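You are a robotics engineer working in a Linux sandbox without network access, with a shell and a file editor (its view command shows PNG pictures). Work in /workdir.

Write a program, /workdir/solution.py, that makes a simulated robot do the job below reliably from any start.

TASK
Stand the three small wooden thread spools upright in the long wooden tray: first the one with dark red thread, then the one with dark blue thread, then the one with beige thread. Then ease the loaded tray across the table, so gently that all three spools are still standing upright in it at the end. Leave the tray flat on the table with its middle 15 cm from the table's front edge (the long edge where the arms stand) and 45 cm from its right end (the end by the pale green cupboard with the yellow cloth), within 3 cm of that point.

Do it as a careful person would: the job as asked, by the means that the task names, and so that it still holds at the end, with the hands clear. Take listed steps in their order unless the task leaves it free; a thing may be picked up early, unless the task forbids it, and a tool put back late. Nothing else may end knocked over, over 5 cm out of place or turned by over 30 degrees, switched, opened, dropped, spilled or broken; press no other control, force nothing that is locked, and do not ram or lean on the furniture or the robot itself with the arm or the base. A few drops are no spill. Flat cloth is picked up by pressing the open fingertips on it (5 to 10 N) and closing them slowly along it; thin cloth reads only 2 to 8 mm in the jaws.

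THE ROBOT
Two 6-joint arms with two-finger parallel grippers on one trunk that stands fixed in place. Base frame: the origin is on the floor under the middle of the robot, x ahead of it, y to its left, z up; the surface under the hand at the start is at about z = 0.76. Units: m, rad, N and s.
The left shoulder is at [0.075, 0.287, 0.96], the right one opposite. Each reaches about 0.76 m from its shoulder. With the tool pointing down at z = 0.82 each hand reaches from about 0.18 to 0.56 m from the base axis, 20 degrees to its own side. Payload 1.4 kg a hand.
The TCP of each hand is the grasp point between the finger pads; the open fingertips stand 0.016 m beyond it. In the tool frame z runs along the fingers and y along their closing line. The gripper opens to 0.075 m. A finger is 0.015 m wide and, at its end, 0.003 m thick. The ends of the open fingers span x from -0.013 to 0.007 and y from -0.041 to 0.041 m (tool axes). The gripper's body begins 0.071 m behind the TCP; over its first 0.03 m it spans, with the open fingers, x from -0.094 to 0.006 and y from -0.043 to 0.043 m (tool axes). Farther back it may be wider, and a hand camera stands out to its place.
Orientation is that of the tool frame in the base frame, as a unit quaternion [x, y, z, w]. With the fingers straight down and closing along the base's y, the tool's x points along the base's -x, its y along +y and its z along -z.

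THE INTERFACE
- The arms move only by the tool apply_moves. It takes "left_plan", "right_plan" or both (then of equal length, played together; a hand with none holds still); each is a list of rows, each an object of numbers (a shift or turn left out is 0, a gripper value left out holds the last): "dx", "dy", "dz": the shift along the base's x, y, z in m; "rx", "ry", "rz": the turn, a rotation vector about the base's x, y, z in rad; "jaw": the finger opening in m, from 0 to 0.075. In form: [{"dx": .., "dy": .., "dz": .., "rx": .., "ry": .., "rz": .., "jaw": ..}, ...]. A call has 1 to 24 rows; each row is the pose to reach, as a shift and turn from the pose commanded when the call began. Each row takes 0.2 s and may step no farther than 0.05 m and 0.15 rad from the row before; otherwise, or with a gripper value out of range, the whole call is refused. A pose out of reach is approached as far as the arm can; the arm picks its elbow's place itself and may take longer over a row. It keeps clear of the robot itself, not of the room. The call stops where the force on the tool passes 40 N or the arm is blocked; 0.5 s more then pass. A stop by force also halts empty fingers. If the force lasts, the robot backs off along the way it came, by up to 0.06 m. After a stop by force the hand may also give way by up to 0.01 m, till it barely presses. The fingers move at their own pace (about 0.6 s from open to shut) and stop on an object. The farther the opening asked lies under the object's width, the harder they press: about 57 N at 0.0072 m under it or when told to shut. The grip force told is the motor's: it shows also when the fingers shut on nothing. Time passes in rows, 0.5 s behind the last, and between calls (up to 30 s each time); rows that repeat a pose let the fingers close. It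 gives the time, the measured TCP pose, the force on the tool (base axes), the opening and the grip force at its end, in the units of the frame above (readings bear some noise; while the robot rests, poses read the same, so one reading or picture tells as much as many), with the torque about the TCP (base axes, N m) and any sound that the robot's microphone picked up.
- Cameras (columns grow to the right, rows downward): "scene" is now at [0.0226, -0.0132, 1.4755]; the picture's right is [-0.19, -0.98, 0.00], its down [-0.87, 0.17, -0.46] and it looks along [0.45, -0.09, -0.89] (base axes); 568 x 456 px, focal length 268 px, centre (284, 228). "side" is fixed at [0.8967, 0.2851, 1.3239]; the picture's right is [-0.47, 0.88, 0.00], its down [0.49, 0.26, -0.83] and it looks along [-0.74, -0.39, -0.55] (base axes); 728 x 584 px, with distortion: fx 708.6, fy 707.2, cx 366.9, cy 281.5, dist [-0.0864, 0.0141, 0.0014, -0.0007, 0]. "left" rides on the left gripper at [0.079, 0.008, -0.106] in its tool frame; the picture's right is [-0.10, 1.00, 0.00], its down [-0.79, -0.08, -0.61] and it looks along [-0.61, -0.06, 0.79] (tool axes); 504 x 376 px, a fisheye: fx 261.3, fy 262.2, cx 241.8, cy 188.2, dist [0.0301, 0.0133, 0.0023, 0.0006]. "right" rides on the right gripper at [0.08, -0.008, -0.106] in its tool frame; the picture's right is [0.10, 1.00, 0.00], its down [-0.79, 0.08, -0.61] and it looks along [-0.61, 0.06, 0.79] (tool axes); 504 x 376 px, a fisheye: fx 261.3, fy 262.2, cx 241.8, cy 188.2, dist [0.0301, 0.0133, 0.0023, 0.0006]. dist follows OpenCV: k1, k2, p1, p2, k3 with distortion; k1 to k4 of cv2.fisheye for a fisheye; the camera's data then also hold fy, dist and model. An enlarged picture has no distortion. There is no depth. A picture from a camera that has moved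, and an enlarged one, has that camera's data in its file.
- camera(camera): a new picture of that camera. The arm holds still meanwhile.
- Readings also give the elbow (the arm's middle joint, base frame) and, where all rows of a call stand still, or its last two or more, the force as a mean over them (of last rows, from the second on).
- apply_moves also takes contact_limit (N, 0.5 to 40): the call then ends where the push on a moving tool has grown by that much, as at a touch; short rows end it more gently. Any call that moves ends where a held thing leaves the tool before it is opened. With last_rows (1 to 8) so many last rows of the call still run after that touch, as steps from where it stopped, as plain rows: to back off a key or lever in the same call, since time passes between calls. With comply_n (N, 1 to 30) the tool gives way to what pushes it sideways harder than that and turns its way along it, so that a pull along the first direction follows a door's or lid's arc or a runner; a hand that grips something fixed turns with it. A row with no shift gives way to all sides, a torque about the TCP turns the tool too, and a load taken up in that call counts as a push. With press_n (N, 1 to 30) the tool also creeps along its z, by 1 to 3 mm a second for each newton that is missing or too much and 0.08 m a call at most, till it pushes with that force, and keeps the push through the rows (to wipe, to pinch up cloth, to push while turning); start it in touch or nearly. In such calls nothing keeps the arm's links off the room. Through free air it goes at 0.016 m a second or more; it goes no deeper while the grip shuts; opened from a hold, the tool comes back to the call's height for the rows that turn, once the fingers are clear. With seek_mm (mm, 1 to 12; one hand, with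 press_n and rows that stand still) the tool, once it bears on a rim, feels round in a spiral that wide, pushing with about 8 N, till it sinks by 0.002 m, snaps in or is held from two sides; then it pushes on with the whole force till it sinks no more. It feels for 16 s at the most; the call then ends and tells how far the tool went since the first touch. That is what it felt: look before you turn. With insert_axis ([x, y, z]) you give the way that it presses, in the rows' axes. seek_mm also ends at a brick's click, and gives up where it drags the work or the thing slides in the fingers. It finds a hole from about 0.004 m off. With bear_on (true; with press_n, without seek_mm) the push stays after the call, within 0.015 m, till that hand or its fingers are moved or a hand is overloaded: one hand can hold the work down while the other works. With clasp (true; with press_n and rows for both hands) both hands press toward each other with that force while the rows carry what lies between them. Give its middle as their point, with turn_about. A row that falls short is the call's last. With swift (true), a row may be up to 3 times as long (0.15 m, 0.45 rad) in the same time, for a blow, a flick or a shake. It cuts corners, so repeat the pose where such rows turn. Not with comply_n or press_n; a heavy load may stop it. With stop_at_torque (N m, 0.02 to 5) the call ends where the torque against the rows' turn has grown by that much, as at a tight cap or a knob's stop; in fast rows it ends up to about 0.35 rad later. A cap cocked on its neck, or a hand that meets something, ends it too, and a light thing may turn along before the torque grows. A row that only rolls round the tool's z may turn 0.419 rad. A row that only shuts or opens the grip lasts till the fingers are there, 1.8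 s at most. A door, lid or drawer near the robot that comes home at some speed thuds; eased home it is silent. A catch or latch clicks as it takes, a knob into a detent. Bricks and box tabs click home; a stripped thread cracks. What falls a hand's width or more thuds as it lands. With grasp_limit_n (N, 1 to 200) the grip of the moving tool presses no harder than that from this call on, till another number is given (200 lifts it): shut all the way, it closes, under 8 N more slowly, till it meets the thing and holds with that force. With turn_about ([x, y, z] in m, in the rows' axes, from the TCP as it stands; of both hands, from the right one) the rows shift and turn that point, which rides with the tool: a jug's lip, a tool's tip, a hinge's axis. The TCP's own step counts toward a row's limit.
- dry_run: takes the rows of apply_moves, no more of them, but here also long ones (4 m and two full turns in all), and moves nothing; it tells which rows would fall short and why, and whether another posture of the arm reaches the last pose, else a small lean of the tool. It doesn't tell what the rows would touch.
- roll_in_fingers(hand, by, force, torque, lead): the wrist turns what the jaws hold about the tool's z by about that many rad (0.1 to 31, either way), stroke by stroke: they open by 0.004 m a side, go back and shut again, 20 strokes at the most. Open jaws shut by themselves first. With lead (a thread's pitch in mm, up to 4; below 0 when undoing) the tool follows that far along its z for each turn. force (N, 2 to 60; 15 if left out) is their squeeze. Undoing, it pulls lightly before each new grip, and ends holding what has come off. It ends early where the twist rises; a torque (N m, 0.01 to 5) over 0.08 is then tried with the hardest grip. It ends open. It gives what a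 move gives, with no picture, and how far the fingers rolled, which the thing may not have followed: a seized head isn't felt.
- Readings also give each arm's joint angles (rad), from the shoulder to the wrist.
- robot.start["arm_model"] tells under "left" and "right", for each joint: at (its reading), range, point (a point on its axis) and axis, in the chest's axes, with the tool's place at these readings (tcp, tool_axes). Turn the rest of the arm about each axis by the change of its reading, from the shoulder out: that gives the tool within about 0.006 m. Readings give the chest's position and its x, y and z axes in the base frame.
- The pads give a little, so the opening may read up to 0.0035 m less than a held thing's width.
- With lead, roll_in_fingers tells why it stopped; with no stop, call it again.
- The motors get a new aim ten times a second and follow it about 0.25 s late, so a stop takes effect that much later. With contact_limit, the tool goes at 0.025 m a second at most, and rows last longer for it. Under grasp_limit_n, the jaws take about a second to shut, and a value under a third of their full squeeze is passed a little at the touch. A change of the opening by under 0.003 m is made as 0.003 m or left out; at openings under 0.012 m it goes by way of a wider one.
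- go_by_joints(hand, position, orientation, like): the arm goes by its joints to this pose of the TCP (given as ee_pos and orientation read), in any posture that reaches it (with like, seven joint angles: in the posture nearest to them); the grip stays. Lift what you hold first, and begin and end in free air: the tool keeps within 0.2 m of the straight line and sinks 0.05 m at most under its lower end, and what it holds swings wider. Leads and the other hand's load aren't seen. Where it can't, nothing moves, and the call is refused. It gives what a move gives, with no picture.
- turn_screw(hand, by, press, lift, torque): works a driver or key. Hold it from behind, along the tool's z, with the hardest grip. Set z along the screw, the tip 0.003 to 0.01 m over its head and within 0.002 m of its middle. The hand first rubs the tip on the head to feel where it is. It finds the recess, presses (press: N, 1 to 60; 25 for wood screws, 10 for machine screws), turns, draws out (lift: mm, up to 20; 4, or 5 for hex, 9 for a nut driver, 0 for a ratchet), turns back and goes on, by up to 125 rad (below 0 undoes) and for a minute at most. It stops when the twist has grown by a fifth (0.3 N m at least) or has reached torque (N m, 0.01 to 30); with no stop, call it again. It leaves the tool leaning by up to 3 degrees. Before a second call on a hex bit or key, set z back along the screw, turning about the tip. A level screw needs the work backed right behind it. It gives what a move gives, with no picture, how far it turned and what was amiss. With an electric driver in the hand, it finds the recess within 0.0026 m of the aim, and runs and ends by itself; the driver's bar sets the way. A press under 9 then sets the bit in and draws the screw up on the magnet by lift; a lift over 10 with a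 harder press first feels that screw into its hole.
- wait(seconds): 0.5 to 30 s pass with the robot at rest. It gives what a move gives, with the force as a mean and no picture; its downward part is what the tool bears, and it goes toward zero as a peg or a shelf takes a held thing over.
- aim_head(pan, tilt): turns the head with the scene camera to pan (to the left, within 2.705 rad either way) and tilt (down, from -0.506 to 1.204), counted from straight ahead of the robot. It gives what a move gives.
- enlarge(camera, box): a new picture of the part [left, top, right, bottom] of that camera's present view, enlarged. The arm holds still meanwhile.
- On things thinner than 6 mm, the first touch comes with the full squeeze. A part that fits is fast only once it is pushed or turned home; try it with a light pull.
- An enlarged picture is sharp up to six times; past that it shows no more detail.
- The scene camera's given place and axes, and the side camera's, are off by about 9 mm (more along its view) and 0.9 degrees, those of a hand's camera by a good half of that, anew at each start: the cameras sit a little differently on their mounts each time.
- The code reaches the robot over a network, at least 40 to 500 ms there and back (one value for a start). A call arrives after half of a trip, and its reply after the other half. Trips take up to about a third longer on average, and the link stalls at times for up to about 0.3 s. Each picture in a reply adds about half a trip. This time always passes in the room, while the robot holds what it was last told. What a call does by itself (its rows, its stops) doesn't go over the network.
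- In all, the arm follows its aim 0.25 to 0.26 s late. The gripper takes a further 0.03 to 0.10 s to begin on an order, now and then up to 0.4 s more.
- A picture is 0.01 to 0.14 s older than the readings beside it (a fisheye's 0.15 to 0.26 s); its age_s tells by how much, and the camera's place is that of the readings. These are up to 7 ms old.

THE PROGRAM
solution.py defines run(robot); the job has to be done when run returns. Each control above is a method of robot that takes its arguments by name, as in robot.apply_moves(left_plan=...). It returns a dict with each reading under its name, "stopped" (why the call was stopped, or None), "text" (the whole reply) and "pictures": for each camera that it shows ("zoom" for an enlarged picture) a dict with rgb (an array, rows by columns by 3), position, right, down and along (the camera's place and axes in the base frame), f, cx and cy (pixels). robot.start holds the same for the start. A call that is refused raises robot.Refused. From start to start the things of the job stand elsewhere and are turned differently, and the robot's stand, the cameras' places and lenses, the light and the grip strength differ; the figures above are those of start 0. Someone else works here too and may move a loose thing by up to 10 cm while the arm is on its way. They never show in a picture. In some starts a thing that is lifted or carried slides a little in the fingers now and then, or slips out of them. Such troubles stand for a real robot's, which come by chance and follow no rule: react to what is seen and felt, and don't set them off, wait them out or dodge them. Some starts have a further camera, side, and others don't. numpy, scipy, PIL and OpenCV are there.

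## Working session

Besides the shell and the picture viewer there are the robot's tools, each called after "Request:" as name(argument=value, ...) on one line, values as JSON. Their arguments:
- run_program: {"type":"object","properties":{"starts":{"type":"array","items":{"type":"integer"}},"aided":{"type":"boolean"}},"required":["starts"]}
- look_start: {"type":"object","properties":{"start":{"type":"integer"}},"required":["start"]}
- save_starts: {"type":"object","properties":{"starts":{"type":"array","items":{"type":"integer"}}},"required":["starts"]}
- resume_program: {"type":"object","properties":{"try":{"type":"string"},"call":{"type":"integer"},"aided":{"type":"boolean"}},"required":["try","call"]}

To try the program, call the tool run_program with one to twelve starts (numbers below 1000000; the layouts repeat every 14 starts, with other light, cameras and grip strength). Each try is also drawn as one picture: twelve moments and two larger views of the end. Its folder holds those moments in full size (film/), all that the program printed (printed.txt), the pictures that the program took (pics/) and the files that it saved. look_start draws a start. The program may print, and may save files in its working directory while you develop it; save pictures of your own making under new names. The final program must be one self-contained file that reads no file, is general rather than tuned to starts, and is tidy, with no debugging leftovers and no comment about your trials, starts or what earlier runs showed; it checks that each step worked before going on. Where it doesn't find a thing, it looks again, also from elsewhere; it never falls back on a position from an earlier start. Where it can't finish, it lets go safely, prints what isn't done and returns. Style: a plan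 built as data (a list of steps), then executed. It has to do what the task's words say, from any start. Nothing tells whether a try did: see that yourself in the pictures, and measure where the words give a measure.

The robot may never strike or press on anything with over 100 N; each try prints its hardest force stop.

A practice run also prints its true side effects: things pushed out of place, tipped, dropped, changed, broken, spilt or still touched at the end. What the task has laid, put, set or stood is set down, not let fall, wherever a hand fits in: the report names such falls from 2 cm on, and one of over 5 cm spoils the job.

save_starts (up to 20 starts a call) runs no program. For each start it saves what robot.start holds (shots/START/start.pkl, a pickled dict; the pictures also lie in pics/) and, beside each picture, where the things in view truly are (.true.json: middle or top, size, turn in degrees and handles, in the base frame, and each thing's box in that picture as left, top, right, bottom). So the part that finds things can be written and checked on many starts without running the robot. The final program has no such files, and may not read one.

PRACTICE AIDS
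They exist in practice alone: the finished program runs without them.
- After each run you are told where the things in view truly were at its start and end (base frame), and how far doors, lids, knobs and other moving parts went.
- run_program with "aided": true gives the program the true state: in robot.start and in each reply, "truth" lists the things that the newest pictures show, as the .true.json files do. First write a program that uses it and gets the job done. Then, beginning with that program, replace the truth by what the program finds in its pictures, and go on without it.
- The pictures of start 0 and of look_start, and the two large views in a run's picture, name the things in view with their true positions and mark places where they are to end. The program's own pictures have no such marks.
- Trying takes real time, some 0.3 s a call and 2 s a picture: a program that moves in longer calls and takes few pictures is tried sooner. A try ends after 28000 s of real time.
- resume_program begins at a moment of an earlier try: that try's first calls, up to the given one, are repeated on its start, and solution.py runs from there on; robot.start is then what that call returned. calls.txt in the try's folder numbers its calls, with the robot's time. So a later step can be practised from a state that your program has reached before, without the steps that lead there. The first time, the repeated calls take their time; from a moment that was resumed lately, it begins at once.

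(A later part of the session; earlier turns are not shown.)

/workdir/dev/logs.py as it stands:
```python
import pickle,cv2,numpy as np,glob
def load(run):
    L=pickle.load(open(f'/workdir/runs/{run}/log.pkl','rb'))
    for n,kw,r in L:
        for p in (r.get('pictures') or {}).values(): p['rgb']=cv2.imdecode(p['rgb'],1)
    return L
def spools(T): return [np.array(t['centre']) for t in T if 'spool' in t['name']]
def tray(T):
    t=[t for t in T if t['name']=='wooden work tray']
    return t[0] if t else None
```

```bash
cd /workdir; wc dev/main.py; cat dev/main.py
```

```text
  847  4892 42445 dev/main.py
"""Stands three thread spools in the wooden tray, then slides the loaded tray to its place.

The head camera surveys the table; the hand cameras guide the last centimetres of each move.
"""
import contextlib
import itertools
from collections import namedtuple

import cv2
import numpy as np
from scipy.spatial.transform import Rotation

Stand = namedtuple("Stand", "thread slot")  # slot: metres left of the tray's middle
Slide = namedtuple("Slide", "from_front from_right")
PLAN = [Stand("dark red", 0.068), Stand("dark blue", 0.0), Stand("beige", -0.068), Slide(0.15, 0.45)]
ATTEMPTS = 6

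TABLE_Z = 0.76
SPOOL_RADIUS, THREAD_RADIUS, SPOOL_HEIGHT, FLANGE = 0.0152, 0.0136, 0.040, 0.0032
TRAY_LENGTH, TRAY_WIDTH, TRAY_HEIGHT, TRAY_WALL, TRAY_FLOOR = 0.27, 0.11, 0.014, 0.005, 0.004

WIDE_JAW, PICK_JAW, RELEASE_JAW, RIM_JAW = 0.075, 0.062, 0.056, 0.036
SPOOL_GRIP_N, TRAY_GRIP_N = 20, 35
GRIP_BELOW_TOP, CARRY_HEIGHT, CLEAR_Z, TRAVEL_Z = 0.014, 0.031, 0.83, 0.9
MAX_ROWS = 24
BEST_LEAN, LEANS = np.radians(22), np.radians([10, 22, 30, 38, 45])
# Head pan and tilt, with the middle (y) and half width of the stretch of table that is enlarged.
HEAD_LOOKS = [(0.0, 1.05, 0.04, 0.34), (0.0, 1.05, 0.25, 0.25), (0.0, 1.05, -0.2, 0.25),
              (0.35, 1.0, 0.2, 0.34), (-0.35, 1.0, -0.15, 0.34)]

# Expected errors of a first guess: position (m) and turn (rad).
HEAD_SPOOL_SLACK, HAND_SPOOL_SLACK = (0.01, 0.01, 0.003, 0.01, 0.01, 0.01), (0.01, 0.01, 0.01, 0.07, 0.07, 0.01)
HEAD_TRAY_SLACK, HAND_TRAY_SLACK = (0.02, 0.02, 0.012, 0.01, 0.01, 0.1), (0.02, 0.02, 0.008, 0.05, 0.05, 0.1)
HAND_CAMERA, CAMERA_CORNER = (0.08, 0.0, -0.106), (0.1, 0.0, -0.115)
BASE_FRONT, BASE_TOP, BASE_RADIUS = 0.185, 0.877, 0.09  # room that the camera's corner leaves to the robot's body

TONES = np.array([[1, -1, 0], [-0.8, 1.8, -1], [1 / 3, 1 / 3, 1 / 3]])
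UP = np.array([0.0, 0.0, 1.0])
LEVEL = np.array([1.0, 1.0, 0.0])

Scene = namedtuple("Scene", "table tray spools")


class Setback(Exception):
    """A step didn't go as planned; it is tried again after a new look."""


# ---------------------------------------------------------------- geometry

class Pose(namedtuple("Pose", "position turn")):
    def place(self, points):
        return self.position + self.turn.apply(points)

    def local(self, points):
        return self.turn.inv().apply(points - self.position)

    def carrying(self, held):
        """Where a thing is that has the pose held in this frame."""
        return Pose(self.place(held.position), self.turn * held.turn)

    def holding(self, thing):
        """A thing's pose in this frame."""
        return Pose(self.local(thing.position), self.turn.inv() * thing.turn)

    def shifted(self, shift):
        return Pose(self.position + shift, self.turn)

    def distance(self, other):
        return length(other.position - self.position)

    def angle(self, other):
        return (other.turn * self.turn.inv()).magnitude()

    def toward(self, other, share):
        spin = (other.turn * self.turn.inv()).as_rotvec()
        return Pose(self.position + share * (other.position - self.position),
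                    Rotation.from_rotvec(share * spin) * self.turn)


def length(v):
    return np.linalg.norm(v, axis=-1)


def heading(angle):
    return np.array([np.cos(angle), np.sin(angle), 0.0])


def bearing(v):
    return np.arctan2(v[1], v[0])


def shares(*counts):
    """Even steps up to 1, more of them than any of these counts."""
    count = int(max(counts)) + 1
    return np.arange(1, count + 1) / count


def level_pose(position, angle=0.0):
    return Pose(np.array(position, float), Rotation.from_rotvec(angle * UP))


def tool_turn(yaw, lean):
    """Fingers down with their tips leaning toward yaw, closing along a level line."""
    return Rotation.from_euler("ZY", [yaw, np.pi - lean])


def level_grid(centre, half_x, half_y, cell):
    x, y = np.meshgrid(np.arange(-half_x, half_x, cell), np.arange(-half_y, half_y, cell), indexing="ij")
    return np.dstack([x, y, 0 * x]) + centre


def finger_points(jaw):
    """Points on the two fingers in the tool frame, indexed by finger, point and axis."""
    points = []
    for z, flare, thickness in ((0.016, -0.004, 0.003), (0.0, -0.018, 0.005), (-0.02, -0.036, 0.010),
                                (-0.04, -0.056, 0.018), (-0.052, -0.094, 0.025)):
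        for x in np.linspace(flare, 0.007, 2 + int((0.007 - flare) / 0.015)):
            points += [(x, jaw / 2, z), (x, jaw / 2 + thickness, z)]
    return np.array([points, np.array(points) * [1, -1, 1]])


def hand_points(jaw):
    """Points on the fingers and on the hand's camera, in the tool frame."""
    camera = list(itertools.product((0.07, 0.1), (-0.02, 0.0, 0.02), (-0.095, -0.115)))
    return np.vstack([*finger_points(jaw), camera])


def spool_points(spool):
    """Points on both rims of a spool, whose frame lies in its upper end face with the body below."""
    return spool.place([SPOOL_RADIUS * heading(a) - z * UP for a in np.arange(0, 6.28, 0.52) for z in (0, SPOOL_HEIGHT)])


def spool_middle(spool):
    return spool.place(-SPOOL_HEIGHT / 2 * UP)


def beyond_rim(tray, points):
    """Level distance outside the tray's outer wall, below 0 inside."""
    return (np.abs(tray.local(points)[..., :2]) - [TRAY_LENGTH / 2, TRAY_WIDTH / 2]).max(-1)


def clearance(points, spools, tray=None):
    """Least gap to the spools and the tray's rim for points that come down from above."""
    gaps = [1.0]
    for middle in map(spool_middle, spools):
        offset = points - middle
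        gaps.append(np.maximum(length(offset * LEVEL) - SPOOL_RADIUS, offset[:, 2] - SPOOL_HEIGHT / 2).min())
    if tray:
        beside = np.abs(beyond_rim(tray, points) + TRAY_WALL / 2) - TRAY_WALL / 2
        gaps.append(np.maximum(beside, tray.local(points)[:, 2] - TRAY_HEIGHT + 0.006).min())
    return min(gaps)


# ---------------------------------------------------------------- vision

class View:
    """A picture with its camera; colours are read as redness, yellowness and brightness."""

    def __init__(self, picture, shift=0.0, white=None):
        self.origin = np.array(picture["position"], float) + shift
        self.axes = np.array([picture["right"], picture["down"], picture["along"]], float)
        self.focal = np.array([picture["f"], picture.get("fy", picture["f"])])
        self.centre = np.array([picture["cx"], picture["cy"]])
        self.fisheye = picture["dist"] if picture.get("model") == "fisheye" else None
        self.size = np.array(picture["rgb"].shape[1::-1])
        self.colour = cv2.GaussianBlur(picture["rgb"].astype("f4"), (0, 0), 0.7) + 4
        self.white = self.table_white() if white is None else white
        self.colour /= self.white

    def project(self, points):
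        c = (points - self.origin) @ self.axes.T
        if self.fisheye is None:
            return c[..., :2] / np.maximum(c[..., 2:], 1e-3) * self.focal + self.centre
        radius = length(c[..., :2]) + 1e-12
        angle = np.arctan2(radius, c[..., 2])
        scale = angle * np.polyval([*self.fisheye[::-1], 1], angle ** 2) / radius
        return c[..., :2] * scale[..., None] * self.focal + self.centre

    def at_pixels(self, uv):
        """Colours at a 2-D array of pixels, NaN outside the picture."""
        uv = uv.astype("f4")
        return cv2.remap(self.colour, uv[..., 0], uv[..., 1], cv2.INTER_LINEAR, borderValue=[np.nan] * 3)

    def at(self, points):
        """Tones at points in the room, all near 0 for the table's pale paint."""
        uv = self.project(points)
        return np.log(self.at_pixels(uv) if uv.ndim == 3 else self.at_pixels(uv[None])[0]) @ TONES.T

    def table_white(self):
        colours = self.at_pixels(self.project(level_grid([0.46, 0.0, TABLE_Z], 0.12, 0.36, 0.004)))
        colours = colours[np.isfinite(colours[..., 1])]
        if len(colours) < 200:
            colours = self.colour.reshape(-1, 3)
        return np.median(colours[colours[:, 1] >= np.percentile(colours[:, 1], 70)], axis=0)

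    def hide(self, points):
        """Blanks the part of the picture that these points span."""
        hull = cv2.convexHull(self.project(points).astype("i4"))
        mask = cv2.fillConvexPoly(np.zeros(self.colour.shape[:2], "u1"), hull, 1)
        self.colour[cv2.dilate(mask, np.ones((9, 9), "u1")) > 0] = np.nan


def fit_outline(view, outline, start, reaches, slack, band=(1.2,)):
    """Moves a rigid outline onto the picture's edges; gives the share of it that was found, and its pose.

    outline(eye) gives points, tangents and outward directions in the thing's own frame, and the tone
    step to expect going inward (None for any). reaches are the search distances, pass by pass; slack
    holds the expected errors of the start's position (3) and turn (3); band is in pixels.
    """
    pose, share, taps = start, 0.0, np.linspace(-1, 1, 41)
    prior = np.diag(np.array(slack, float) ** -2)
    for reach in reaches:
        points, tangents, outward, step = outline(pose.local(view.origin))
        points, index = pose.place(points), np.arange(len(points))
        uv = view.project(points)
        jacobian = np.stack([view.project(points + 1e-4 * e) - uv for e in np.eye(3)], -1) / 1e-4
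        normal = np.einsum("nij,nj->ni", jacobian, pose.turn.apply(tangents))[:, ::-1] * [1, -1]
        facing = np.einsum("ni,nij,nj->n", normal, jacobian, pose.turn.apply(outward))
        normal *= (np.sign(facing) / (length(normal) + 1e-9))[:, None]
        gradient = np.einsum("ni,nij->nj", normal, jacobian)
        span = np.maximum(reach * length(gradient), 2.0)
        line = uv[:, None] + (span[:, None] * taps)[..., None] * normal[:, None]
        inner, outer = (np.mean([view.at_pixels(line + side * depth * normal[:, None]) for depth in band], axis=0)
                        for side in (-1, 1))
        change = 2 * (inner - outer) @ TONES.T / (inner + outer)[:, 14:27].mean((1, 2), keepdims=True)
        strength = length(change * [1.5, 2.0, 0.7]) if step is None else change @ step
        seen = np.isfinite(strength).any(1)
        strength = np.nan_to_num(strength)
        best = (strength * np.exp(-0.7 * taps ** 2)).argmax(1)
        for _ in range(4):
            near = np.clip(best[:, None] + [0, -1, 1], 0, len(taps) - 1)
            best = near[index, np.take_along_axis(strength, near, 1).argmax(1)]
        gap = span * taps[best]
        trust = np.clip(strength[index, best] / 0.1 - 0.5, 0, 1) * seen * (np.abs(taps[best]) < 1)
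        rows = np.c_[gradient, np.cross(points - pose.position, gradient)]
        drift = np.r_[pose.position - start.position, (pose.turn * start.turn.inv()).as_rotvec()]
        delta = np.zeros(6)
        for scale in (0.6, 0.4, 0.25, 0.15, 0.15):
            weighted = rows.T * 0.3 * trust / (1 + ((gap - rows @ delta) / np.maximum(scale * span, 0.7)) ** 2) ** 2
            delta = np.linalg.solve(weighted @ rows + prior, weighted @ gap - prior @ drift)
        pose = Pose(pose.position + delta[:3], Rotation.from_rotvec(delta[3:]) * pose.turn)
        share = (trust * (np.abs(gap - rows @ delta) < 1.5)).sum() / max(seen.sum(), 0.5 * len(seen))
    return share, pose


def spool_outline(eye):
    """Edges of a spool that show from above its end face."""
    facing, parts = bearing(eye), []
    for z, first, last, count in ((0, 85, 275, 44), (FLANGE, -80, 80, 24), (SPOOL_HEIGHT - 0.0013, -80, 80, 24)):
        out = np.array([heading(facing + a) for a in np.radians(np.linspace(first, last, count))])
        parts.append((SPOOL_RADIUS * out - z * UP, np.cross(UP, out), out))
    distance = max(length(eye * LEVEL), THREAD_RADIUS)
    half = np.arccos(THREAD_RADIUS / distance)
    depths = np.linspace(min(FLANGE + 0.008 * abs(eye[2]) / distance, 0.024), 0.028, 10)[:, None]
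    for out in (heading(facing - half), heading(facing + half)):
        parts.append((THREAD_RADIUS * out - depths * UP, UP + 0 * depths, out + 0 * depths))
    return (*map(np.concatenate, zip(*parts)), None)


def tray_outline(eye):
    """Silhouette of the tray, whose frame lies under its middle with x along its length."""
    parts, half = [], np.array([TRAY_LENGTH / 2, TRAY_WIDTH / 2, 0])
    for side in range(4):
        out = heading(side * np.pi / 2)
        along = np.cross(UP, out)
        spots = (abs(along @ half) - 0.008) * np.linspace(-1, 1, 36 if side % 2 else 24)[:, None]
        z = 0.001 if eye @ out > abs(out @ half) else TRAY_HEIGHT - 0.001
        parts.append((out * half + spots * along + z * UP, along + 0 * spots, out + 0 * spots))
    return (*map(np.concatenate, zip(*parts)), np.array([1.5, 0.0, -0.2]))


def finger_outline(_eye):
    """Silhouette of the wide open fingertips as the hand's camera sees them, in the tool frame."""
    corners = np.array([(-0.036, 0.0383, -0.02), (-0.004, 0.0372, 0.0146), (0.006, 0.0372, 0.0146),
                        (0.006, 0.0402, 0.0146), (0.007, 0.0431, -0.008), (0.007, 0.0487, -0.025)])
    outward = np.array([(0, -1, 0), (0, -1, 0), (0, 0, 1), (0, 1, 0), (0, 1, 0)])
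    parts = []
    for mirror in ([1, 1, 1], [1, -1, 1]):
        for a, b, out, count in zip(corners * mirror, corners[1:] * mirror, outward * mirror, (10, 4, 3, 10, 5)):
            share = (np.arange(count)[:, None] + 0.5) / count
            parts.append((a + share * (b - a), b - a + 0 * share, out + 0 * share))
    return (*map(np.concatenate, zip(*parts)), np.array([0.0, 0.0, -1.0]))


def first(items):
    return items[0]


def spool_tops(view, grid, count):
    """Upright poses on a level grid that look like a spool's pale wooden end, the best first."""
    cell = length(grid[1, 0] - grid[0, 0])
    wood = np.clip(np.nan_to_num(view.at(grid)[..., 1]) / 0.14, 0, 1)
    n = int(0.023 / cell)
    radius = cell * np.hypot(*np.mgrid[-n:n + 1, -n:n + 1])
    disc, ring = radius < SPOOL_RADIUS - 0.001, (radius > SPOOL_RADIUS + 0.002) & (radius < 0.023)
    score, tops = cv2.filter2D(wood, -1, disc / disc.sum() - ring / ring.sum()), []
    while len(tops) < count and score.max() > 0.2:
        tops.append(level_pose(grid.reshape(-1, 3)[score.argmax()]))
        score[length(grid - tops[-1].position) < 0.016] = 0
    return tops


def thread_colour(view, spool):
    """Name of the thread on a spool at this pose; None where the colours are not a spool's."""
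    eye = spool.local(view.origin)
    shown = min(FLANGE + 0.003 + 0.0025 * eye[2] / (length(eye * LEVEL) + 1e-6), 0.028)
    face = view.at(spool.place([r * heading(a) for r in (0.005, 0.011) for a in np.arange(0, 6.28, 0.5)]))
    thread = view.at(spool.place([THREAD_RADIUS * heading(bearing(eye) + a) - z * UP
                                  for a in np.linspace(-0.6, 0.6, 5) for z in np.linspace(shown, 0.032, 5)]))
    redness, yellowness, _ = np.median(face, axis=0)
    if not (-0.04 < redness < 0.2 and 0.04 < yellowness < 0.3 and face[:, 1].std() < 0.05 and np.isfinite(thread).all()):
        return None
    redness, yellowness, brightness = np.median(thread, axis=0)
< truncated lines 316-548 >
... (0, 0.005, 0.01, 0.015)), key=first)
        return self.pose.holding(spool) if share > 0.7 else held

    def see_tray(self, view, expected, held=None):
        for finger in finger_points(self.width):
            view.hide(self.pose.place(finger))
        view.hide(self.pose.place([(x, y, z) for x, z in ((-0.094, -0.052), (0.007, -0.052), (0.007, -0.08))
                                   for y in (-0.06, 0.06)]))
        if held:
            view.hide(spool_points(self.pose.carrying(held)))
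        return find_tray(view, expected, 0.18, 0.26, HAND_TRAY_SLACK)


# ---------------------------------------------------------------- choosing poses

def crowding(gap):
    """Cost of passing something by this gap."""
    return np.inf if gap < 0.002 else (max(0.025 - gap, 0) / 0.008) ** 2


def cheapest(arm, options, way):
    """The (cost, pose, ...) option that costs least once the arm's strain along the way from its pose is added."""
    options = [option for option in options if np.isfinite(option[0])]
    if not options:
        return np.inf, None
    strain = arm.strain([option[1].shifted(shift) for option in options for shift in way])
    return min(((cost + extra, *rest) for (cost, *rest), extra in zip(options, strain.reshape(-1, len(way)).max(1))),
               key=first)


def grip_pose(spool, turn):
    return Pose(spool.position - GRIP_BELOW_TOP * UP, turn)


def best_grip(arm, spool, lean, others, tray):
    """Cost and tool pose for taking a standing spool with this lean."""
    options = []
    for swing in np.radians(np.arange(-75, 76, 15)):
        tool = grip_pose(spool, tool_turn(arm.facing(spool.position) + swing, lean))
        sight = np.linspace(spool_middle(spool), tool.place(HAND_CAMERA), 12)
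        options.append((abs(swing) * 1.5 + crowding(clearance(tool.place(hand_points(PICK_JAW)), others, tray))
                        + (clearance(sight, others) < 0.012), tool))
    return cheapest(arm, options, [0 * UP, 0.1 * UP])


def best_slot(arm, held, slot, others, tray):
    """Cost and tool pose for standing the held spool in the tray, as near to its slot as may be."""
    axis, options = held.turn.apply(UP), []
    lean = np.clip(np.arctan2(-axis[0], -axis[2]), *np.radians([10, 50]))
    for along, swing, extra in itertools.product(np.linspace(-0.085, 0.085, 11), np.radians([0, -20, 20, -40, 40]),
                                                 np.radians([0, 8])):
        spot = tray.place([along, 0, TRAY_FLOOR])
        turn = tool_turn(arm.facing(spot) + swing, lean + extra)
        tool = Pose(spot - turn.apply(held.place(-SPOOL_HEIGHT * UP)), turn)
        gap = clearance(np.vstack([tool.place(hand_points(RELEASE_JAW)), spool_points(tool.carrying(held))]), others, tray)
        options.append((abs(along - slot) * 80 + abs(swing) * 1.5 + extra * 15 + crowding(gap), tool))
    return cheapest(arm, options, [0 * UP, 0.06 * UP])


def route(start, goal, held, others):
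    """Waypoints for a carry: low and round the other spools where there is room, else over them."""
    load = np.vstack([hand_points(2 * SPOOL_RADIUS), spool_points(held)])
    across = heading(bearing(goal.position - start.position) + np.pi / 2)

    def gap(*poses):
        return min(clearance(a.toward(b, share).place(load) - 0.012 * UP, others)
                   for a, b in zip(poses, poses[1:]) for share in np.linspace(0, 1, 15))

    needed = min(0.016, 0.8 * gap(start, start), 0.8 * gap(goal, goal))
    if gap(start, goal) >= needed:
        return [goal]
    for aside, share in itertools.product((0.025, -0.025, 0.05, -0.05, 0.08, -0.08), (0.5, 0.25, 0.75, 0.0, 1.0)):
        via = start.toward(goal, share).shifted(aside * across)
        if gap(start, via, goal) >= needed:
            return [via, goal]
    return [start.shifted(0.028 * UP), goal.shifted(0.028 * UP), goal]


def rim_pose(tray, end, across, lean):
    """Tool pose for pinching an end wall of the tray, the fingertips just above its floor."""
    turn = tray.turn * tool_turn(-np.pi / 2, lean)
    drop = turn.apply(hand_points(RIM_JAW))[:, 2].min()
    return Pose(tray.place([end * (TRAY_LENGTH - TRAY_WALL) / 2, across, TRAY_FLOOR + 0.001]) - drop * UP, turn)


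def best_rim_grip(arm, scene, shift):
    """Cost, tool pose and rim_pose arguments for sliding the tray by shift."""
    options = []
    for grip in itertools.product((-1, 1), (0.015, 0.035), LEANS):
        tool = rim_pose(scene.tray, *grip)
        gap = clearance(tool.place(hand_points(RIM_JAW)), scene.spools.values())
        pushing = scene.tray.local(tool.position + shift)[0] * grip[0] < TRAY_LENGTH / 2 - 0.02
        options.append((crowding(gap) + 2 * pushing + 40 * grip[1] + 3 * abs(grip[2] - BEST_LEAN), tool, grip))
    return cheapest(arm, options, [0 * UP, 0.09 * UP, shift, shift + 0.06 * UP])


# ---------------------------------------------------------------- the job

def in_tray(spool, tray):
    return beyond_rim(tray, spool_middle(spool)) < 0


def tray_offset(step, scene):
    """The shift that would bring the tray's middle to its place."""
    return (scene.table.place([step.from_front, step.from_right, 0]) - scene.tray.position) * LEVEL


def holds(step, scene):
    if not scene.tray:
        return False
    if isinstance(step, Slide):
        return scene.table is not None and length(tray_offset(step, scene)) < 0.015
    return step.thread in scene.spools and in_tray(scene.spools[step.thread], scene.tray)


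class Job:
    def __init__(self, robot):
        self.robot, self.gaze = robot, None
        self.arms = [Arm(robot, "left"), Arm(robot, "right")]

    def head_look(self, pan, tilt, middle, half):
        """The head camera's whole view, an enlarged one of a stretch of the table, and the tray if it shows there."""
        if self.gaze != (pan, tilt):
            self.gaze = pan, tilt
            self.robot.aim_head(pan=pan, tilt=tilt)
        whole = View(self.robot.camera(camera="scene")["pictures"]["scene"])
        corners = whole.project(np.array([(x, middle + y, TABLE_Z) for x in (0.24, 0.7) for y in (-half, half)]))
        box = np.clip([corners.min(0), corners.max(0)], 0, whole.size - 1).astype(int).ravel().tolist()
        close = View(self.robot.enlarge(camera="scene", box=box)["pictures"]["zoom"], white=whole.white)
        tray = find_tray(close, level_pose([0.48, middle, TABLE_Z], np.pi / 2), 0.24, half + 0.05, HEAD_TRAY_SLACK)
        if tray:
            # The tray's known size tells how far off the camera's given height is.
            error = (tray.position[2] - TABLE_Z) * UP
            whole.origin, close.origin, tray = whole.origin - error, close.origin - error, tray.shifted(-error)
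        return whole, close, tray

    def survey(self):
        """Looks over the table with the hands out of the way, and again elsewhere while something is missing."""
        for arm, _ in itertools.product(self.arms, range(2)):
            with contextlib.suppress(Setback):
                arm.park()
        table, tray, spools = None, None, {}
        for pan, tilt, middle, half in HEAD_LOOKS:
            whole, close, seen = self.head_look(pan, tilt, middle, half)
            table, tray = table or find_table(whole), tray or seen
            if table:
                grid = level_grid([0.17, middle - table.position[1], SPOOL_HEIGHT], 0.19, half + 0.08, 0.0015)
                guesses = spool_tops(close, table.place(grid.reshape(-1, 3)).reshape(grid.shape), 16)
                spools = find_spools(close, guesses, HEAD_SPOOL_SLACK) | spools
            if table and tray and len(spools) == sum(isinstance(step, Stand) for step in PLAN):
                break
        return Scene(table, tray, spools)

    def stand(self, step, scene):
        if step.thread not in scene.spools or not scene.tray:
            raise Setback("the spool or the tray is not to be seen")
        spool, tray = scene.spools[step.thread], scene.tray
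        others = [pose for thread, pose in scene.spools.items() if thread != step.thread]
        options = []
        for arm, lean in itertools.product(self.arms, LEANS):
            cost, tool = best_grip(arm, spool, lean, others, tray)
            if np.isfinite(cost):
                cost += best_slot(arm, tool.holding(spool), step.slot, others, tray)[0]
                options.append((cost + 4 * abs(lean - BEST_LEAN), arm, tool))
        cost, arm, tool = min(options, key=first, default=(np.inf, None, None))
        if not np.isfinite(cost):
            raise Setback("no hand can take the spool to the tray")

        seen, neighbours = self.home_in(arm, tool.turn, step.thread, spool)
        offset = (seen.position - spool.position) * LEVEL
        others = [other.shifted(offset) for other in others] + neighbours
        held = self.take(arm, tool.turn, step.thread, seen, others)
        origin = arm.pose
        try:
            self.deliver(arm, held, step.slot, others, tray.shifted(offset))
        except Setback:
            if arm.holds_spool:
                self.carry(arm, origin.shifted(CARRY_HEIGHT * UP), held, others)
                arm.touch_down(origin)
            raise
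        finally:
            if arm.holds_spool:
                arm.open(RELEASE_JAW)

    @staticmethod
    def home_in(arm, turn, thread, spool):
        """Brings the open hand just over the spool; gives its pose and its neighbours as the hand sees them."""
        arm.travel(grip_pose(spool, turn).shifted(0.1 * UP))
        for leeway in (0.035, 0.014, 0.008, 0.008, 0.008):
            seen = arm.see_spools(spool)
            if thread not in seen or length((seen[thread].position - spool.position) * LEVEL) > leeway:
                raise Setback("the spool is not where it was")
            spool = seen.pop(thread)
            over = grip_pose(spool, turn).shifted(0.042 * UP)
            if length(over.position - arm.pose.position) < 0.006:
                return spool, list(seen.values())
            arm.move(over, 0.04, 0.015)
        raise Setback("the hand doesn't come to rest over the spool")

    @staticmethod
    def take(arm, turn, thread, spool, others):
        """Lowers the hand round the spool and grips it; gives its pose in the tool frame."""
        if clearance(grip_pose(spool, turn).place(hand_points(PICK_JAW)), others) < 0:
            raise Setback("another spool is in the fingers' way")
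        arm.open(PICK_JAW)
        arm.move(grip_pose(spool, turn), 0.025, 0.008)
        seen = arm.see_spools(spool).get(thread)
        if not seen or length(seen.position - spool.position) > 0.012:
            raise Setback("the spool is not between the fingers")
        if length(grip_pose(seen, turn).position - arm.pose.position) > 0.004:
            arm.move(grip_pose(seen, turn), 0.025, 0.004)
        arm.grip(SPOOL_GRIP_N)
        if not arm.holds_spool:
            arm.open(PICK_JAW)
            raise Setback("the fingers missed the spool")
        held = arm.pose.holding(seen)
        return Pose(held.position * [1, 0, 1], held.turn)

    @staticmethod
    def carry(arm, goal, held, others):
        for waypoint in route(arm.pose, goal, held, others):
            arm.move(waypoint, 0.035, 0.012, 0.005)
            if not arm.holds_spool:
                raise Setback("the spool slipped out")

    def deliver(self, arm, held, slot, others, tray):
        """Lifts the held spool, carries it over the tray as the hand sees it there, and sets it down."""
        arm.rise(CARRY_HEIGHT)
        held = arm.see_held(arm.look(), held)
        for looked in range(5):
            cost, tool = best_slot(arm, held, slot, others, tray)
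            if not np.isfinite(cost):
                raise Setback("no free place in the tray is in reach")
            if looked and length((tool.position - arm.pose.position) * LEVEL) < 0.012:
                return arm.touch_down(tool)
            self.carry(arm, tool.shifted((CARRY_HEIGHT - TRAY_FLOOR) * UP), held, others)
            view = arm.look()
            held = arm.see_held(view, held)
            seen = arm.see_tray(view, tray, held)
            if not seen:
                raise Setback("the tray is not where it was")
            others = [seen.carrying(tray.holding(other)) if in_tray(other, tray) else other for other in others]
            tray = seen
        raise Setback("the hand doesn't come to rest over the tray")

    def slide(self, step, scene):
        if not (scene.table and scene.tray):
            raise Setback("the tray or the table's edges are not to be seen")
        for share in (1.0, 0.7, 0.4):
            shift = share * tray_offset(step, scene)
            (cost, tool, *grip), arm = min(((best_rim_grip(arm, scene, shift), arm) for arm in self.arms),
                                           key=lambda option: option[0][0])
            if np.isfinite(cost):
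                break
        else:
            raise Setback("no hand can take the tray by its rim")

        tray = scene.tray
        arm.travel(tool.shifted(0.09 * UP))
        for leeway in (0.04, 0.015, 0.01, 0.01):
            tray = arm.see_tray(arm.look(), tray)
            if not tray or length((rim_pose(tray, *grip[0]).position - tool.position) * LEVEL) > leeway:
                raise Setback("the tray is not where it was")
            tool = rim_pose(tray, *grip[0])
            if length(tool.position + 0.045 * UP - arm.pose.position) < 0.008:
                break
            arm.move(tool.shifted(0.045 * UP), 0.04, 0.015)
        arm.open(RIM_JAW)
        arm.move(tool, 0.025, 0.006, 0.005)
        try:
            arm.grip(TRAY_GRIP_N)
            if not 0.002 < arm.width < 0.009:
                raise Setback("the fingers missed the tray's rim")
            for _ in range(4):
                arm.move(arm.pose.shifted(shift), 0.04, 0.005)
                tray = self.head_look(*HEAD_LOOKS[0])[2]
                shift = tray_offset(step, scene._replace(tray=tray)) if tray else 0 * UP
                if not 0.006 < length(shift) < 0.05:
                    break
        finally:
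            if arm.width > 0.002:
                arm.open(RIM_JAW)

    def carry_out(self, plan):
        """Works on the first step that doesn't hold and looks anew after each go; gives the steps left undone."""
        actions, goes = {Stand: self.stand, Slide: self.slide}, dict.fromkeys(plan, 0)
        while True:
            scene = self.survey()
            undone = [step for step in plan if not holds(step, scene)]
            if not undone or goes[undone[0]] == ATTEMPTS:
                return undone
            step = undone[0]
            goes[step] += 1
            try:
                actions[type(step)](step, scene)
            except Setback as setback:
                print(f"{step}: {setback}; looking again")


def run(robot):
    undone = Job(robot).carry_out(PLAN)
    print(f"Not done: {undone}" if undone else "Done: the spools stand in the tray, and the tray is in its place.")
```

```bash
cd /workdir/dev; cat build.sh; cat logwrap.py; cat rep.py; ls ../runs | tail -30
```

```text
cat /workdir/dev/main.py "$@" /workdir/dev/logwrap.py > /workdir/solution.py


# ---- development harness (not part of the final program) ----
import pickle as _pickle, traceback as _tb, builtins as _b
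np.set_printoptions(precision=1, suppress=True, linewidth=200)
_out = open('out.txt', 'w')
def _log(*a): _b.print(*a, file=_out, flush=True)
def print(*a): _log('PRINT', *a); _b.print(*a)
def _mm(p): return None if p is None else '%s/%s' % (np.round(1000 * p.position).astype(int), np.degrees(p.turn.as_rotvec()).round().astype(int))
class _Rec:
    def __init__(s, robot):
        s._r = robot; s.start = robot.start; s.Refused = robot.Refused
        s.log = [('start', {}, robot.start)]; s.pos = {h: np.array(robot.start[h + '_ee_pos']) for h in ('left', 'right')}
    def __getattr__(s, name):
        f = getattr(s._r, name)
        def call(**kw):
            r = f(**kw); s.log.append((name, kw, r)); n = len(s.log) - 1
            if name == 'apply_moves':
                h = 'left' if 'left_plan' in kw else 'right'; row = kw[h + '_plan'][-1]
                d = np.array([row.get(k, 0) for k in ('dx', 'dy', 'dz')]); p = np.array(r[h + '_ee_pos'])
                _log(f"{n} {r['time']:.1f} {h[0]} d{1000*d} at{1000*p} err{1000*(p-s.pos[h]-d)} F{np.array(r[h+'_contact_force'])} w{1000*r[h+'_grip_width']:.1f}", r['stopped'] or '')
                s.pos[h] = p
            elif r.get('truth') and name == 'camera':
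                _log(n, kw['camera'], 'truth', *[np.round(1000 * np.array(t['centre'])).astype(int) for t in r['truth'] if 'spool' in t['name'] or t['name'] == 'wooden work tray'])
            else: _log(n, name, kw)
            return r
        return call
def _trace(owner, name, show):
    f = owner[name] if isinstance(owner, dict) else getattr(owner, name)
    def g(*a, **k):
        r = f(*a, **k); t = show(r, *a)
        if t: _log('   ', name, t)
        return r
    if isinstance(owner, dict): owner[name] = g
    else: setattr(owner, name, g)
_shares = []
_trace(globals(), 'fit_outline', lambda r, *a: _shares.append(round(float(r[0]), 2)))
def _top(n):
    s = sorted(_shares)[::-1][:n]; _shares.clear(); return s
_trace(globals(), 'find_spools', lambda r, *a: f"{ {k: _mm(v) for k, v in r.items()} } {_top(5)}")
_trace(globals(), 'find_tray', lambda r, *a: f"{_mm(r)} {_top(2)}")
_trace(globals(), 'find_table', lambda r, *a: f"{_mm(r)}")
_trace(globals(), 'route', lambda r, *a: f"{[_mm(p) for p in r]}" if len(r) > 1 else None)
_trace(Arm, 'see_held', lambda r, *a: f"{_mm(a[2])} -> {_mm(r)} {_top(2)}")
_trace(Arm, 'calibrate', lambda r, s, *a: f"{_top(1)} {s.mount_share:.2f} {1000*s.mount_shift}" if _shares else None)
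_trace(Arm, 'touch_down', lambda r, s, g: f"goal {_mm(g)} reached {_mm(s.pose)}")
_run = run
def run(robot):
    rec = _Rec(robot)
    try:
        _run(rec)
    except BaseException:
        _log(_tb.format_exc()); raise
    finally:
        out = []
        for n, kw, r in rec.log:
            r = dict(r)
            if r.get('pictures'):
                r['pictures'] = {c: dict(p, rgb=cv2.imencode('.png', p['rgb'])[1]) for c, p in r['pictures'].items()}
            out.append((n, kw, r))
        _pickle.dump(out, open('log.pkl', 'wb'))
import sys,glob,re,os
from logs import *
for run in sorted(glob.glob('/workdir/runs/'+sys.argv[1]+'_*'),key=lambda r:int(r.split('start')[1])):
    txt=open(run+'/out.txt').read(); name=os.path.basename(run)
    L=pickle.load(open(run+'/log.pkl','rb')); T=[r['truth'] for n,kw,r in L if n=='camera' and kw['camera']=='scene' and r.get('truth')]
    line=name+' calls %d'%len(L)
    if T:
        strip=np.array([t for t in T[-1] if 'strip' in t['name']][0]['top']); tc=np.array(tray(T[-1])['centre'])
        line+=' err %s'%np.round(1000*(tc-strip-[0.02,-0.35,0])[:2])+' spools '+' '.join(str(np.round(1000*(c-tc)).astype(int)) for c in spools(T[-1]))
    F=max(np.linalg.norm(r[h+'_contact_force']) for n,kw,r in L if n=='apply_moves' for h in('left','right') if h+'_contact_force' in r)
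    print(line,'Fmax %.0f'%F,'routes',txt.count('route'))
    for l in txt.split('\n'):
        if l.startswith('PRINT') and 'Done' not in l or 'Error' in l: print('      ',l[6:170])
        m=re.match(r'\s+see_held \[(.*?)\]/.* -> \[(.*?)\]/.* \[([\d.]+),',l)
        if m and (np.abs(np.array(m[1].split(),float)-np.array(m[2].split(),float)).max()>3.5 or float(m[3])<0.75): print('   ',l[:140])
006_start1
006_start11
006_start12
006_start13
006_start2
006_start3
006_start4
006_start5
006_start6
006_start7
006_start8
006_start9
008_start0
009_start0
010_start0
010_start11
010_start12
010_start7
011_start15
011_start16
011_start17
011_start18
011_start19
011_start20
011_start22
011_start23
011_start24
011_start25
011_start27
011_start28
```

```bash
cd /workdir; sed -n 312,552p dev/main.py
```

```text
        return None
    redness, yellowness, brightness = np.median(thread, axis=0)
    if redness > 0.17:
        return "dark red" if yellowness < -0.05 else None
    if yellowness > 0.045:
        return "beige"
    return "dark blue" if brightness < -0.8 else None


def find_spools(view, guesses, slack):
    """The best fitting spool of each thread colour, starting from these poses."""
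    starts = [guess.shifted(nearer * heading(bearing(view.origin - guess.position)))
              for guess in guesses for nearer in (0, 0.005, -0.005)]
    fits = [fit_outline(view, spool_outline, start, (0.003, 0.003, 0.002, 0.001), slack) for start in starts]
    spools = {thread_colour(view, pose): pose for share, pose in sorted(fits, key=first) if share > 0.68}
    spools.pop(None, None)
    return spools


def find_tray(view, expected, half_x, half_y, slack):
    """Pose of the tray round the expected one, with its x pointing left; None if it isn't seen."""
    cell, guesses = 0.004, []
    grid = level_grid(expected.position * LEVEL + (TABLE_Z + TRAY_HEIGHT / 2) * UP, half_x, half_y, cell)
    brown = np.nan_to_num(np.clip(view.at(grid)[..., 0] / 0.2, 0, 1) - 0.45)
    for angle in np.radians(np.arange(0, 180, 3)):
        beyond = beyond_rim(level_pose(0 * UP, angle), level_grid(0 * UP, 0.164, 0.164, cell).reshape(-1, 3))
        inside, ring = (beyond < 0) * (0.15 + np.exp(-abs(beyond) / 0.008)), (beyond > 0) * np.exp(-abs(beyond) / 0.01)
        kernel = (inside / inside.sum() - ring / ring.sum()).reshape(int(np.sqrt(beyond.size)), -1)
        score = cv2.filter2D(brown, -1, kernel, borderType=cv2.BORDER_CONSTANT)
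        guesses.append((score.max(), grid.reshape(-1, 3)[score.argmax()] - TRAY_HEIGHT / 2 * UP, angle))
    _, middle, angle = max(guesses, key=first)
    sight = (view.origin - middle) / length(view.origin - middle)
    starts = [level_pose(middle + along * heading(angle) + nearer * sight, angle)
              for along in (0, -0.03, 0.03) for nearer in (0, 0.014)]
    reaches = (0.02, 0.012, 0.008, 0.005, 0.003, 0.002)
    share, tray = max((fit_outline(view, tray_outline, start, reaches[skip:], slack, (1.2, 2.5, 4))
                       for start in [expected, *starts] for skip in (0, 2)), key=first)
    return tray if share > 0.65 else None


def find_table(view):
    """Frame at the table's front right corner, x along its depth; None if its edges aren't seen."""
    def best_line(origin, angles, offsets, stretch, measure):
        lines = []
        for angle in angles:
            points = origin + offsets[:, None, None] * heading(angle) + stretch[:, None] * heading(angle + np.pi / 2)
            score = measure(view.at(points))
            lines.append((score.max(), origin + offsets[score.argmax()] * heading(angle), angle))
        return max(lines, key=first)

    def step(values, cells):
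        """Mean of the next cells less the mean of those before, along the first axis."""
        kernel = np.r_[-np.ones(cells), 0, np.ones(cells)][:, None] / cells
        return np.nan_to_num(cv2.filter2D(np.nan_to_num(values), -1, kernel) + 0 * values)

    def floor_to_paint(tones):
        pale = np.clip(1.2 - 3 * tones[..., 0] - 1.7 * tones[..., 1] + tones[..., 2] / 2, 0, 1)
        pale[tones[..., 2] < -1.5] = np.nan
        return (step(pale, 3) + step(pale, 25)).mean(1)

    def side_to_top(tones):
        return np.median(step(np.exp(tones @ [-3, 0, 1.5]), 5), axis=1)

    def any_edge(tones):
        return np.percentile(length(step(tones * [3, 4, 1], 3)), 25, axis=1)

    front, fine = np.arange(-0.35, 0.3, 0.008), np.radians(np.arange(-3, 3.1, 0.25))
    contrast, point, angle = best_line(TABLE_Z * UP, np.radians(np.arange(-20, 21)), np.arange(0.12, 0.6, 0.002),
                                       front, floor_to_paint)
    _, point, angle = best_line(point, angle + fine, np.arange(-0.03, 0.02, 0.001), front, side_to_top)
    sharpness, end, _ = best_line(point, angle - np.pi / 2 + fine, np.arange(0.25, 0.9, 0.002),
                                  np.arange(0.02, 0.36, 0.004), any_edge)
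    corner = point + length(end - point) * heading(angle - np.pi / 2)
    return level_pose(corner, angle) if contrast > 0.6 and sharpness > 0.2 else None


# ---------------------------------------------------------------- arms

class Arm:
    """One arm with its latest readings, its reach, its moves and its camera."""

    def __init__(self, robot, side):
        self.robot, self.side = robot, side
        model, chest = robot.start["arm_model"][side], np.array(robot.start["chest position"])
        free = np.ptp(model["range"], axis=1) > 0
        self.joints, self.limits, self.axes = (np.array(model[key])[free] for key in ("at", "range", "axis"))
        self.axes /= length(self.axes)[:, None]
        self.pivots = np.array(model["point"])[free] + chest
        self.tool = Pose(model["tcp"] + chest, Rotation.from_matrix(np.transpose(model["tool_axes"])))
        outward = 1 if side == "left" else -1
        self.rest = Pose(np.array([0.17, 0.52 * outward, 0.98]), tool_turn(0.9 * outward, 0.2))
        self.mount_share, self.mount_shift = 0.6, np.zeros(3)
        self.read(robot.start)
        if side in robot.start["pictures"]:
            self.calibrate(robot.start["pictures"][side])

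    def read(self, reply):
        self.pose = Pose(np.array(reply[f"{self.side}_ee_pos"]), Rotation.from_quat(reply[f"{self.side}_orientation"]))
        self.width = reply[f"{self.side}_grip_width"]

    @property
    def holds_spool(self):
        return 0.022 < self.width < 0.036

    def strain(self, poses):
        """For each pose 0 where it is easy to reach, more where the arm is stretched, infinite out of reach."""
        goal, goal_turn = np.array([p.position for p in poses]), Rotation.concatenate([p.turn for p in poses])
        joints = np.tile(self.joints, (len(poses), 1))
        for _ in range(25):
            turn, offset, axes, pivots = Rotation.identity(len(poses)), 0, [], []
            for angle, axis, pivot in zip((joints - self.joints).T, self.axes, self.pivots):
                axes.append(turn.apply(axis))
                pivots.append(turn.apply(pivot) + offset)
                turn = turn * Rotation.from_rotvec(np.outer(angle, axis))
                offset = pivots[-1] - turn.apply(pivot)
            position, axes = turn.apply(self.tool.position) + offset, np.stack(axes, 1)
            error = np.c_[goal - position, 0.2 * (goal_turn * (turn * self.tool.turn).inv()).as_rotvec()]
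            jacobian = np.concatenate([np.cross(axes, position[:, None] - np.stack(pivots, 1)), 0.2 * axes], 2)
            change = np.linalg.solve(jacobian @ jacobian.transpose(0, 2, 1) + 1e-4 * np.eye(6),
                                     jacobian @ error[..., None])[..., 0]
            change /= np.maximum(1, np.abs(change).max(1, keepdims=True) / 0.3)
            joints = np.clip(joints + change, self.limits[:, 0] + 0.08, self.limits[:, 1] - 0.08)
        elbow, camera = joints[:, 2], goal + goal_turn.apply(CAMERA_CORNER)
        over_base = (camera[:, 2] > BASE_TOP) & (length((camera - self.pivots[0]) * LEVEL) > BASE_RADIUS)
        reached = (length(error) < 0.001) & (elbow > 0.55) & (over_base | (camera[:, 0] > BASE_FRONT))
        return np.where(reached, 2 * np.maximum(1.1 - elbow, 0), np.inf)

    def facing(self, point):
        return bearing(point - self.pivots[0])

    def send(self, rows, **options):
        try:
            reply = self.robot.apply_moves(**{f"{self.side}_plan": rows}, **options)
        except self.robot.Refused as refusal:
            raise Setback(f"a move was refused ({refusal})") from None
        self.read(reply)
        if reply["stopped"]:
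            raise Setback(f"the {self.side} arm was stopped ({reply['stopped']})")

    def follow(self, poses):
        """One call through these poses, counted from where the tool has got to."""
        rows = [np.r_[pose.position - self.pose.position, (pose.turn * self.pose.turn.inv()).as_rotvec()]
                for pose in poses[:MAX_ROWS]]
        self.send([dict(zip(("dx", "dy", "dz", "rx", "ry", "rz"), row.tolist())) for row in rows])

    def head_for(self, aim, pace):
        """One straight call, in rows at most pace long."""
        self.follow([self.pose.toward(aim, share) for share in shares(self.pose.distance(aim) / pace,
                                                                      self.pose.angle(aim) / 0.1)])

    def move(self, goal, stride, pace, within=0.003):
        """Goes straight to goal. The joints are soft, so each stride aims anew."""
        start = self.pose
        for share in shares(start.distance(goal) / stride, start.angle(goal) / 0.5):
            self.head_for(start.toward(goal, share), pace)
        for _ in range(3):
            if self.pose.distance(goal) > within:
                self.head_for(goal, pace)
        if self.pose.distance(goal) > 0.015:
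            raise Setback(f"the {self.side} hand doesn't get where it should")

    def travel(self, goal):
        """Swings the hand through free air round the shoulder, which keeps it off the arm's own base."""
        axis = self.pivots[0] * LEVEL

        def swung(pose, angle):
            return level_pose(axis, angle).carrying(pose.shifted(-axis))

        for _ in range(3):
            start, swing = self.pose, self.facing(goal.position) - self.facing(self.pose.position)
            end = swung(goal, -swing)
            arc = abs(swing) * max(length((pose.position - axis) * LEVEL) for pose in (start, goal))
            self.follow([swung(start.toward(end, share), share * swing) for share in
                         shares(np.hypot(arc, start.distance(end)) / 0.04, (abs(swing) + start.angle(end)) / 0.12)])
            if self.pose.distance(goal) < 0.025 and self.pose.angle(goal) < 0.1:
                return
        raise Setback(f"the {self.side} hand doesn't get where it should")

    def open(self, jaw):
        self.send([{"jaw": jaw}])

    def grip(self, force):
        self.send([{"jaw": 0.0}], grasp_limit_n=force)

    def rise(self, height):
        self.move(self.pose.shifted(height * UP), 0.012, 0.006, 0.004)

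    def touch_down(self, goal):
        """Lowers the tool to goal, then on in small steps until it is held up."""
        self.move(goal.shifted(0.005 * UP), 0.015, 0.005)
        lag = 0.0
        while lag < 0.006:
            before = self.pose.position[2]
            if before < goal.position[2] - 0.015:
                raise Setback("nothing to set the spool on")
            self.head_for(self.pose.shifted(-0.004 * UP), 0.0025)
            sunk = before - self.pose.position[2]
            lag = lag + 0.004 - sunk if sunk < 0.0025 else 0.0

    def park(self):
        """Takes the hand up and aside, out of the head camera's view."""
        if self.pose.distance(self.rest) < 0.05:
            return
        if self.pose.position[2] < CLEAR_Z - 0.005:
            self.rise(CLEAR_Z - self.pose.position[2])
        if self.pose.position[2] < TRAVEL_Z - 0.02:
            self.head_for(Pose(self.pose.position * LEVEL + TRAVEL_Z * UP, self.pose.turn), 0.025)
        self.travel(self.rest)
        if self.width < WIDE_JAW - 0.003:
            self.open(WIDE_JAW)

    def calibrate(self, picture):
        """Learns how the camera sits on its mount from where the open fingers show in it."""
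        if self.width > WIDE_JAW - 0.002:
            share, seen = fit_outline(View(picture), finger_outline, self.pose, (0.014, 0.007, 0.003, 0.002),
                                      [0.006] * 3 + [0.001] * 3)
            if share > self.mount_share:
                self.mount_share, self.mount_shift = share, -self.pose.local(seen.position)

    def look(self):
        picture = self.robot.camera(camera=self.side)["pictures"][self.side]
        self.calibrate(picture)
        return View(picture, self.pose.turn.apply(self.mount_shift))

    def see_spools(self, expected):
        """The spools that stand round the expected one."""
        view = self.look()
        guesses = spool_tops(view, level_grid(expected.position, 0.11, 0.11, 0.0015), 8)
        return find_spools(view, [expected, *guesses], HAND_SPOOL_SLACK)

    def see_held(self, view, held):
        """The held spool's pose in the tool frame, as it may have slid."""
        expected = self.pose.carrying(held)
        share, spool = max((fit_outline(view, spool_outline, expected.shifted(-sag * UP), (0.004, 0.003, 0.002, 0.001),
                                        [0.005] * 3 + [0.07, 0.07, 0.01]) for sag in (0, 0.005, 0.01, 0.015)), key=first)
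        return self.pose.holding(spool) if share > 0.7 else held

    def see_tray(self, view, expected, held=None):
        for finger in finger_points(self.width):
            view.hide(self.pose.place(finger))
        view.hide(self.pose.place([(x, y, z) for x, z in ((-0.094, -0.052), (0.007, -0.052), (0.007, -0.08))
```

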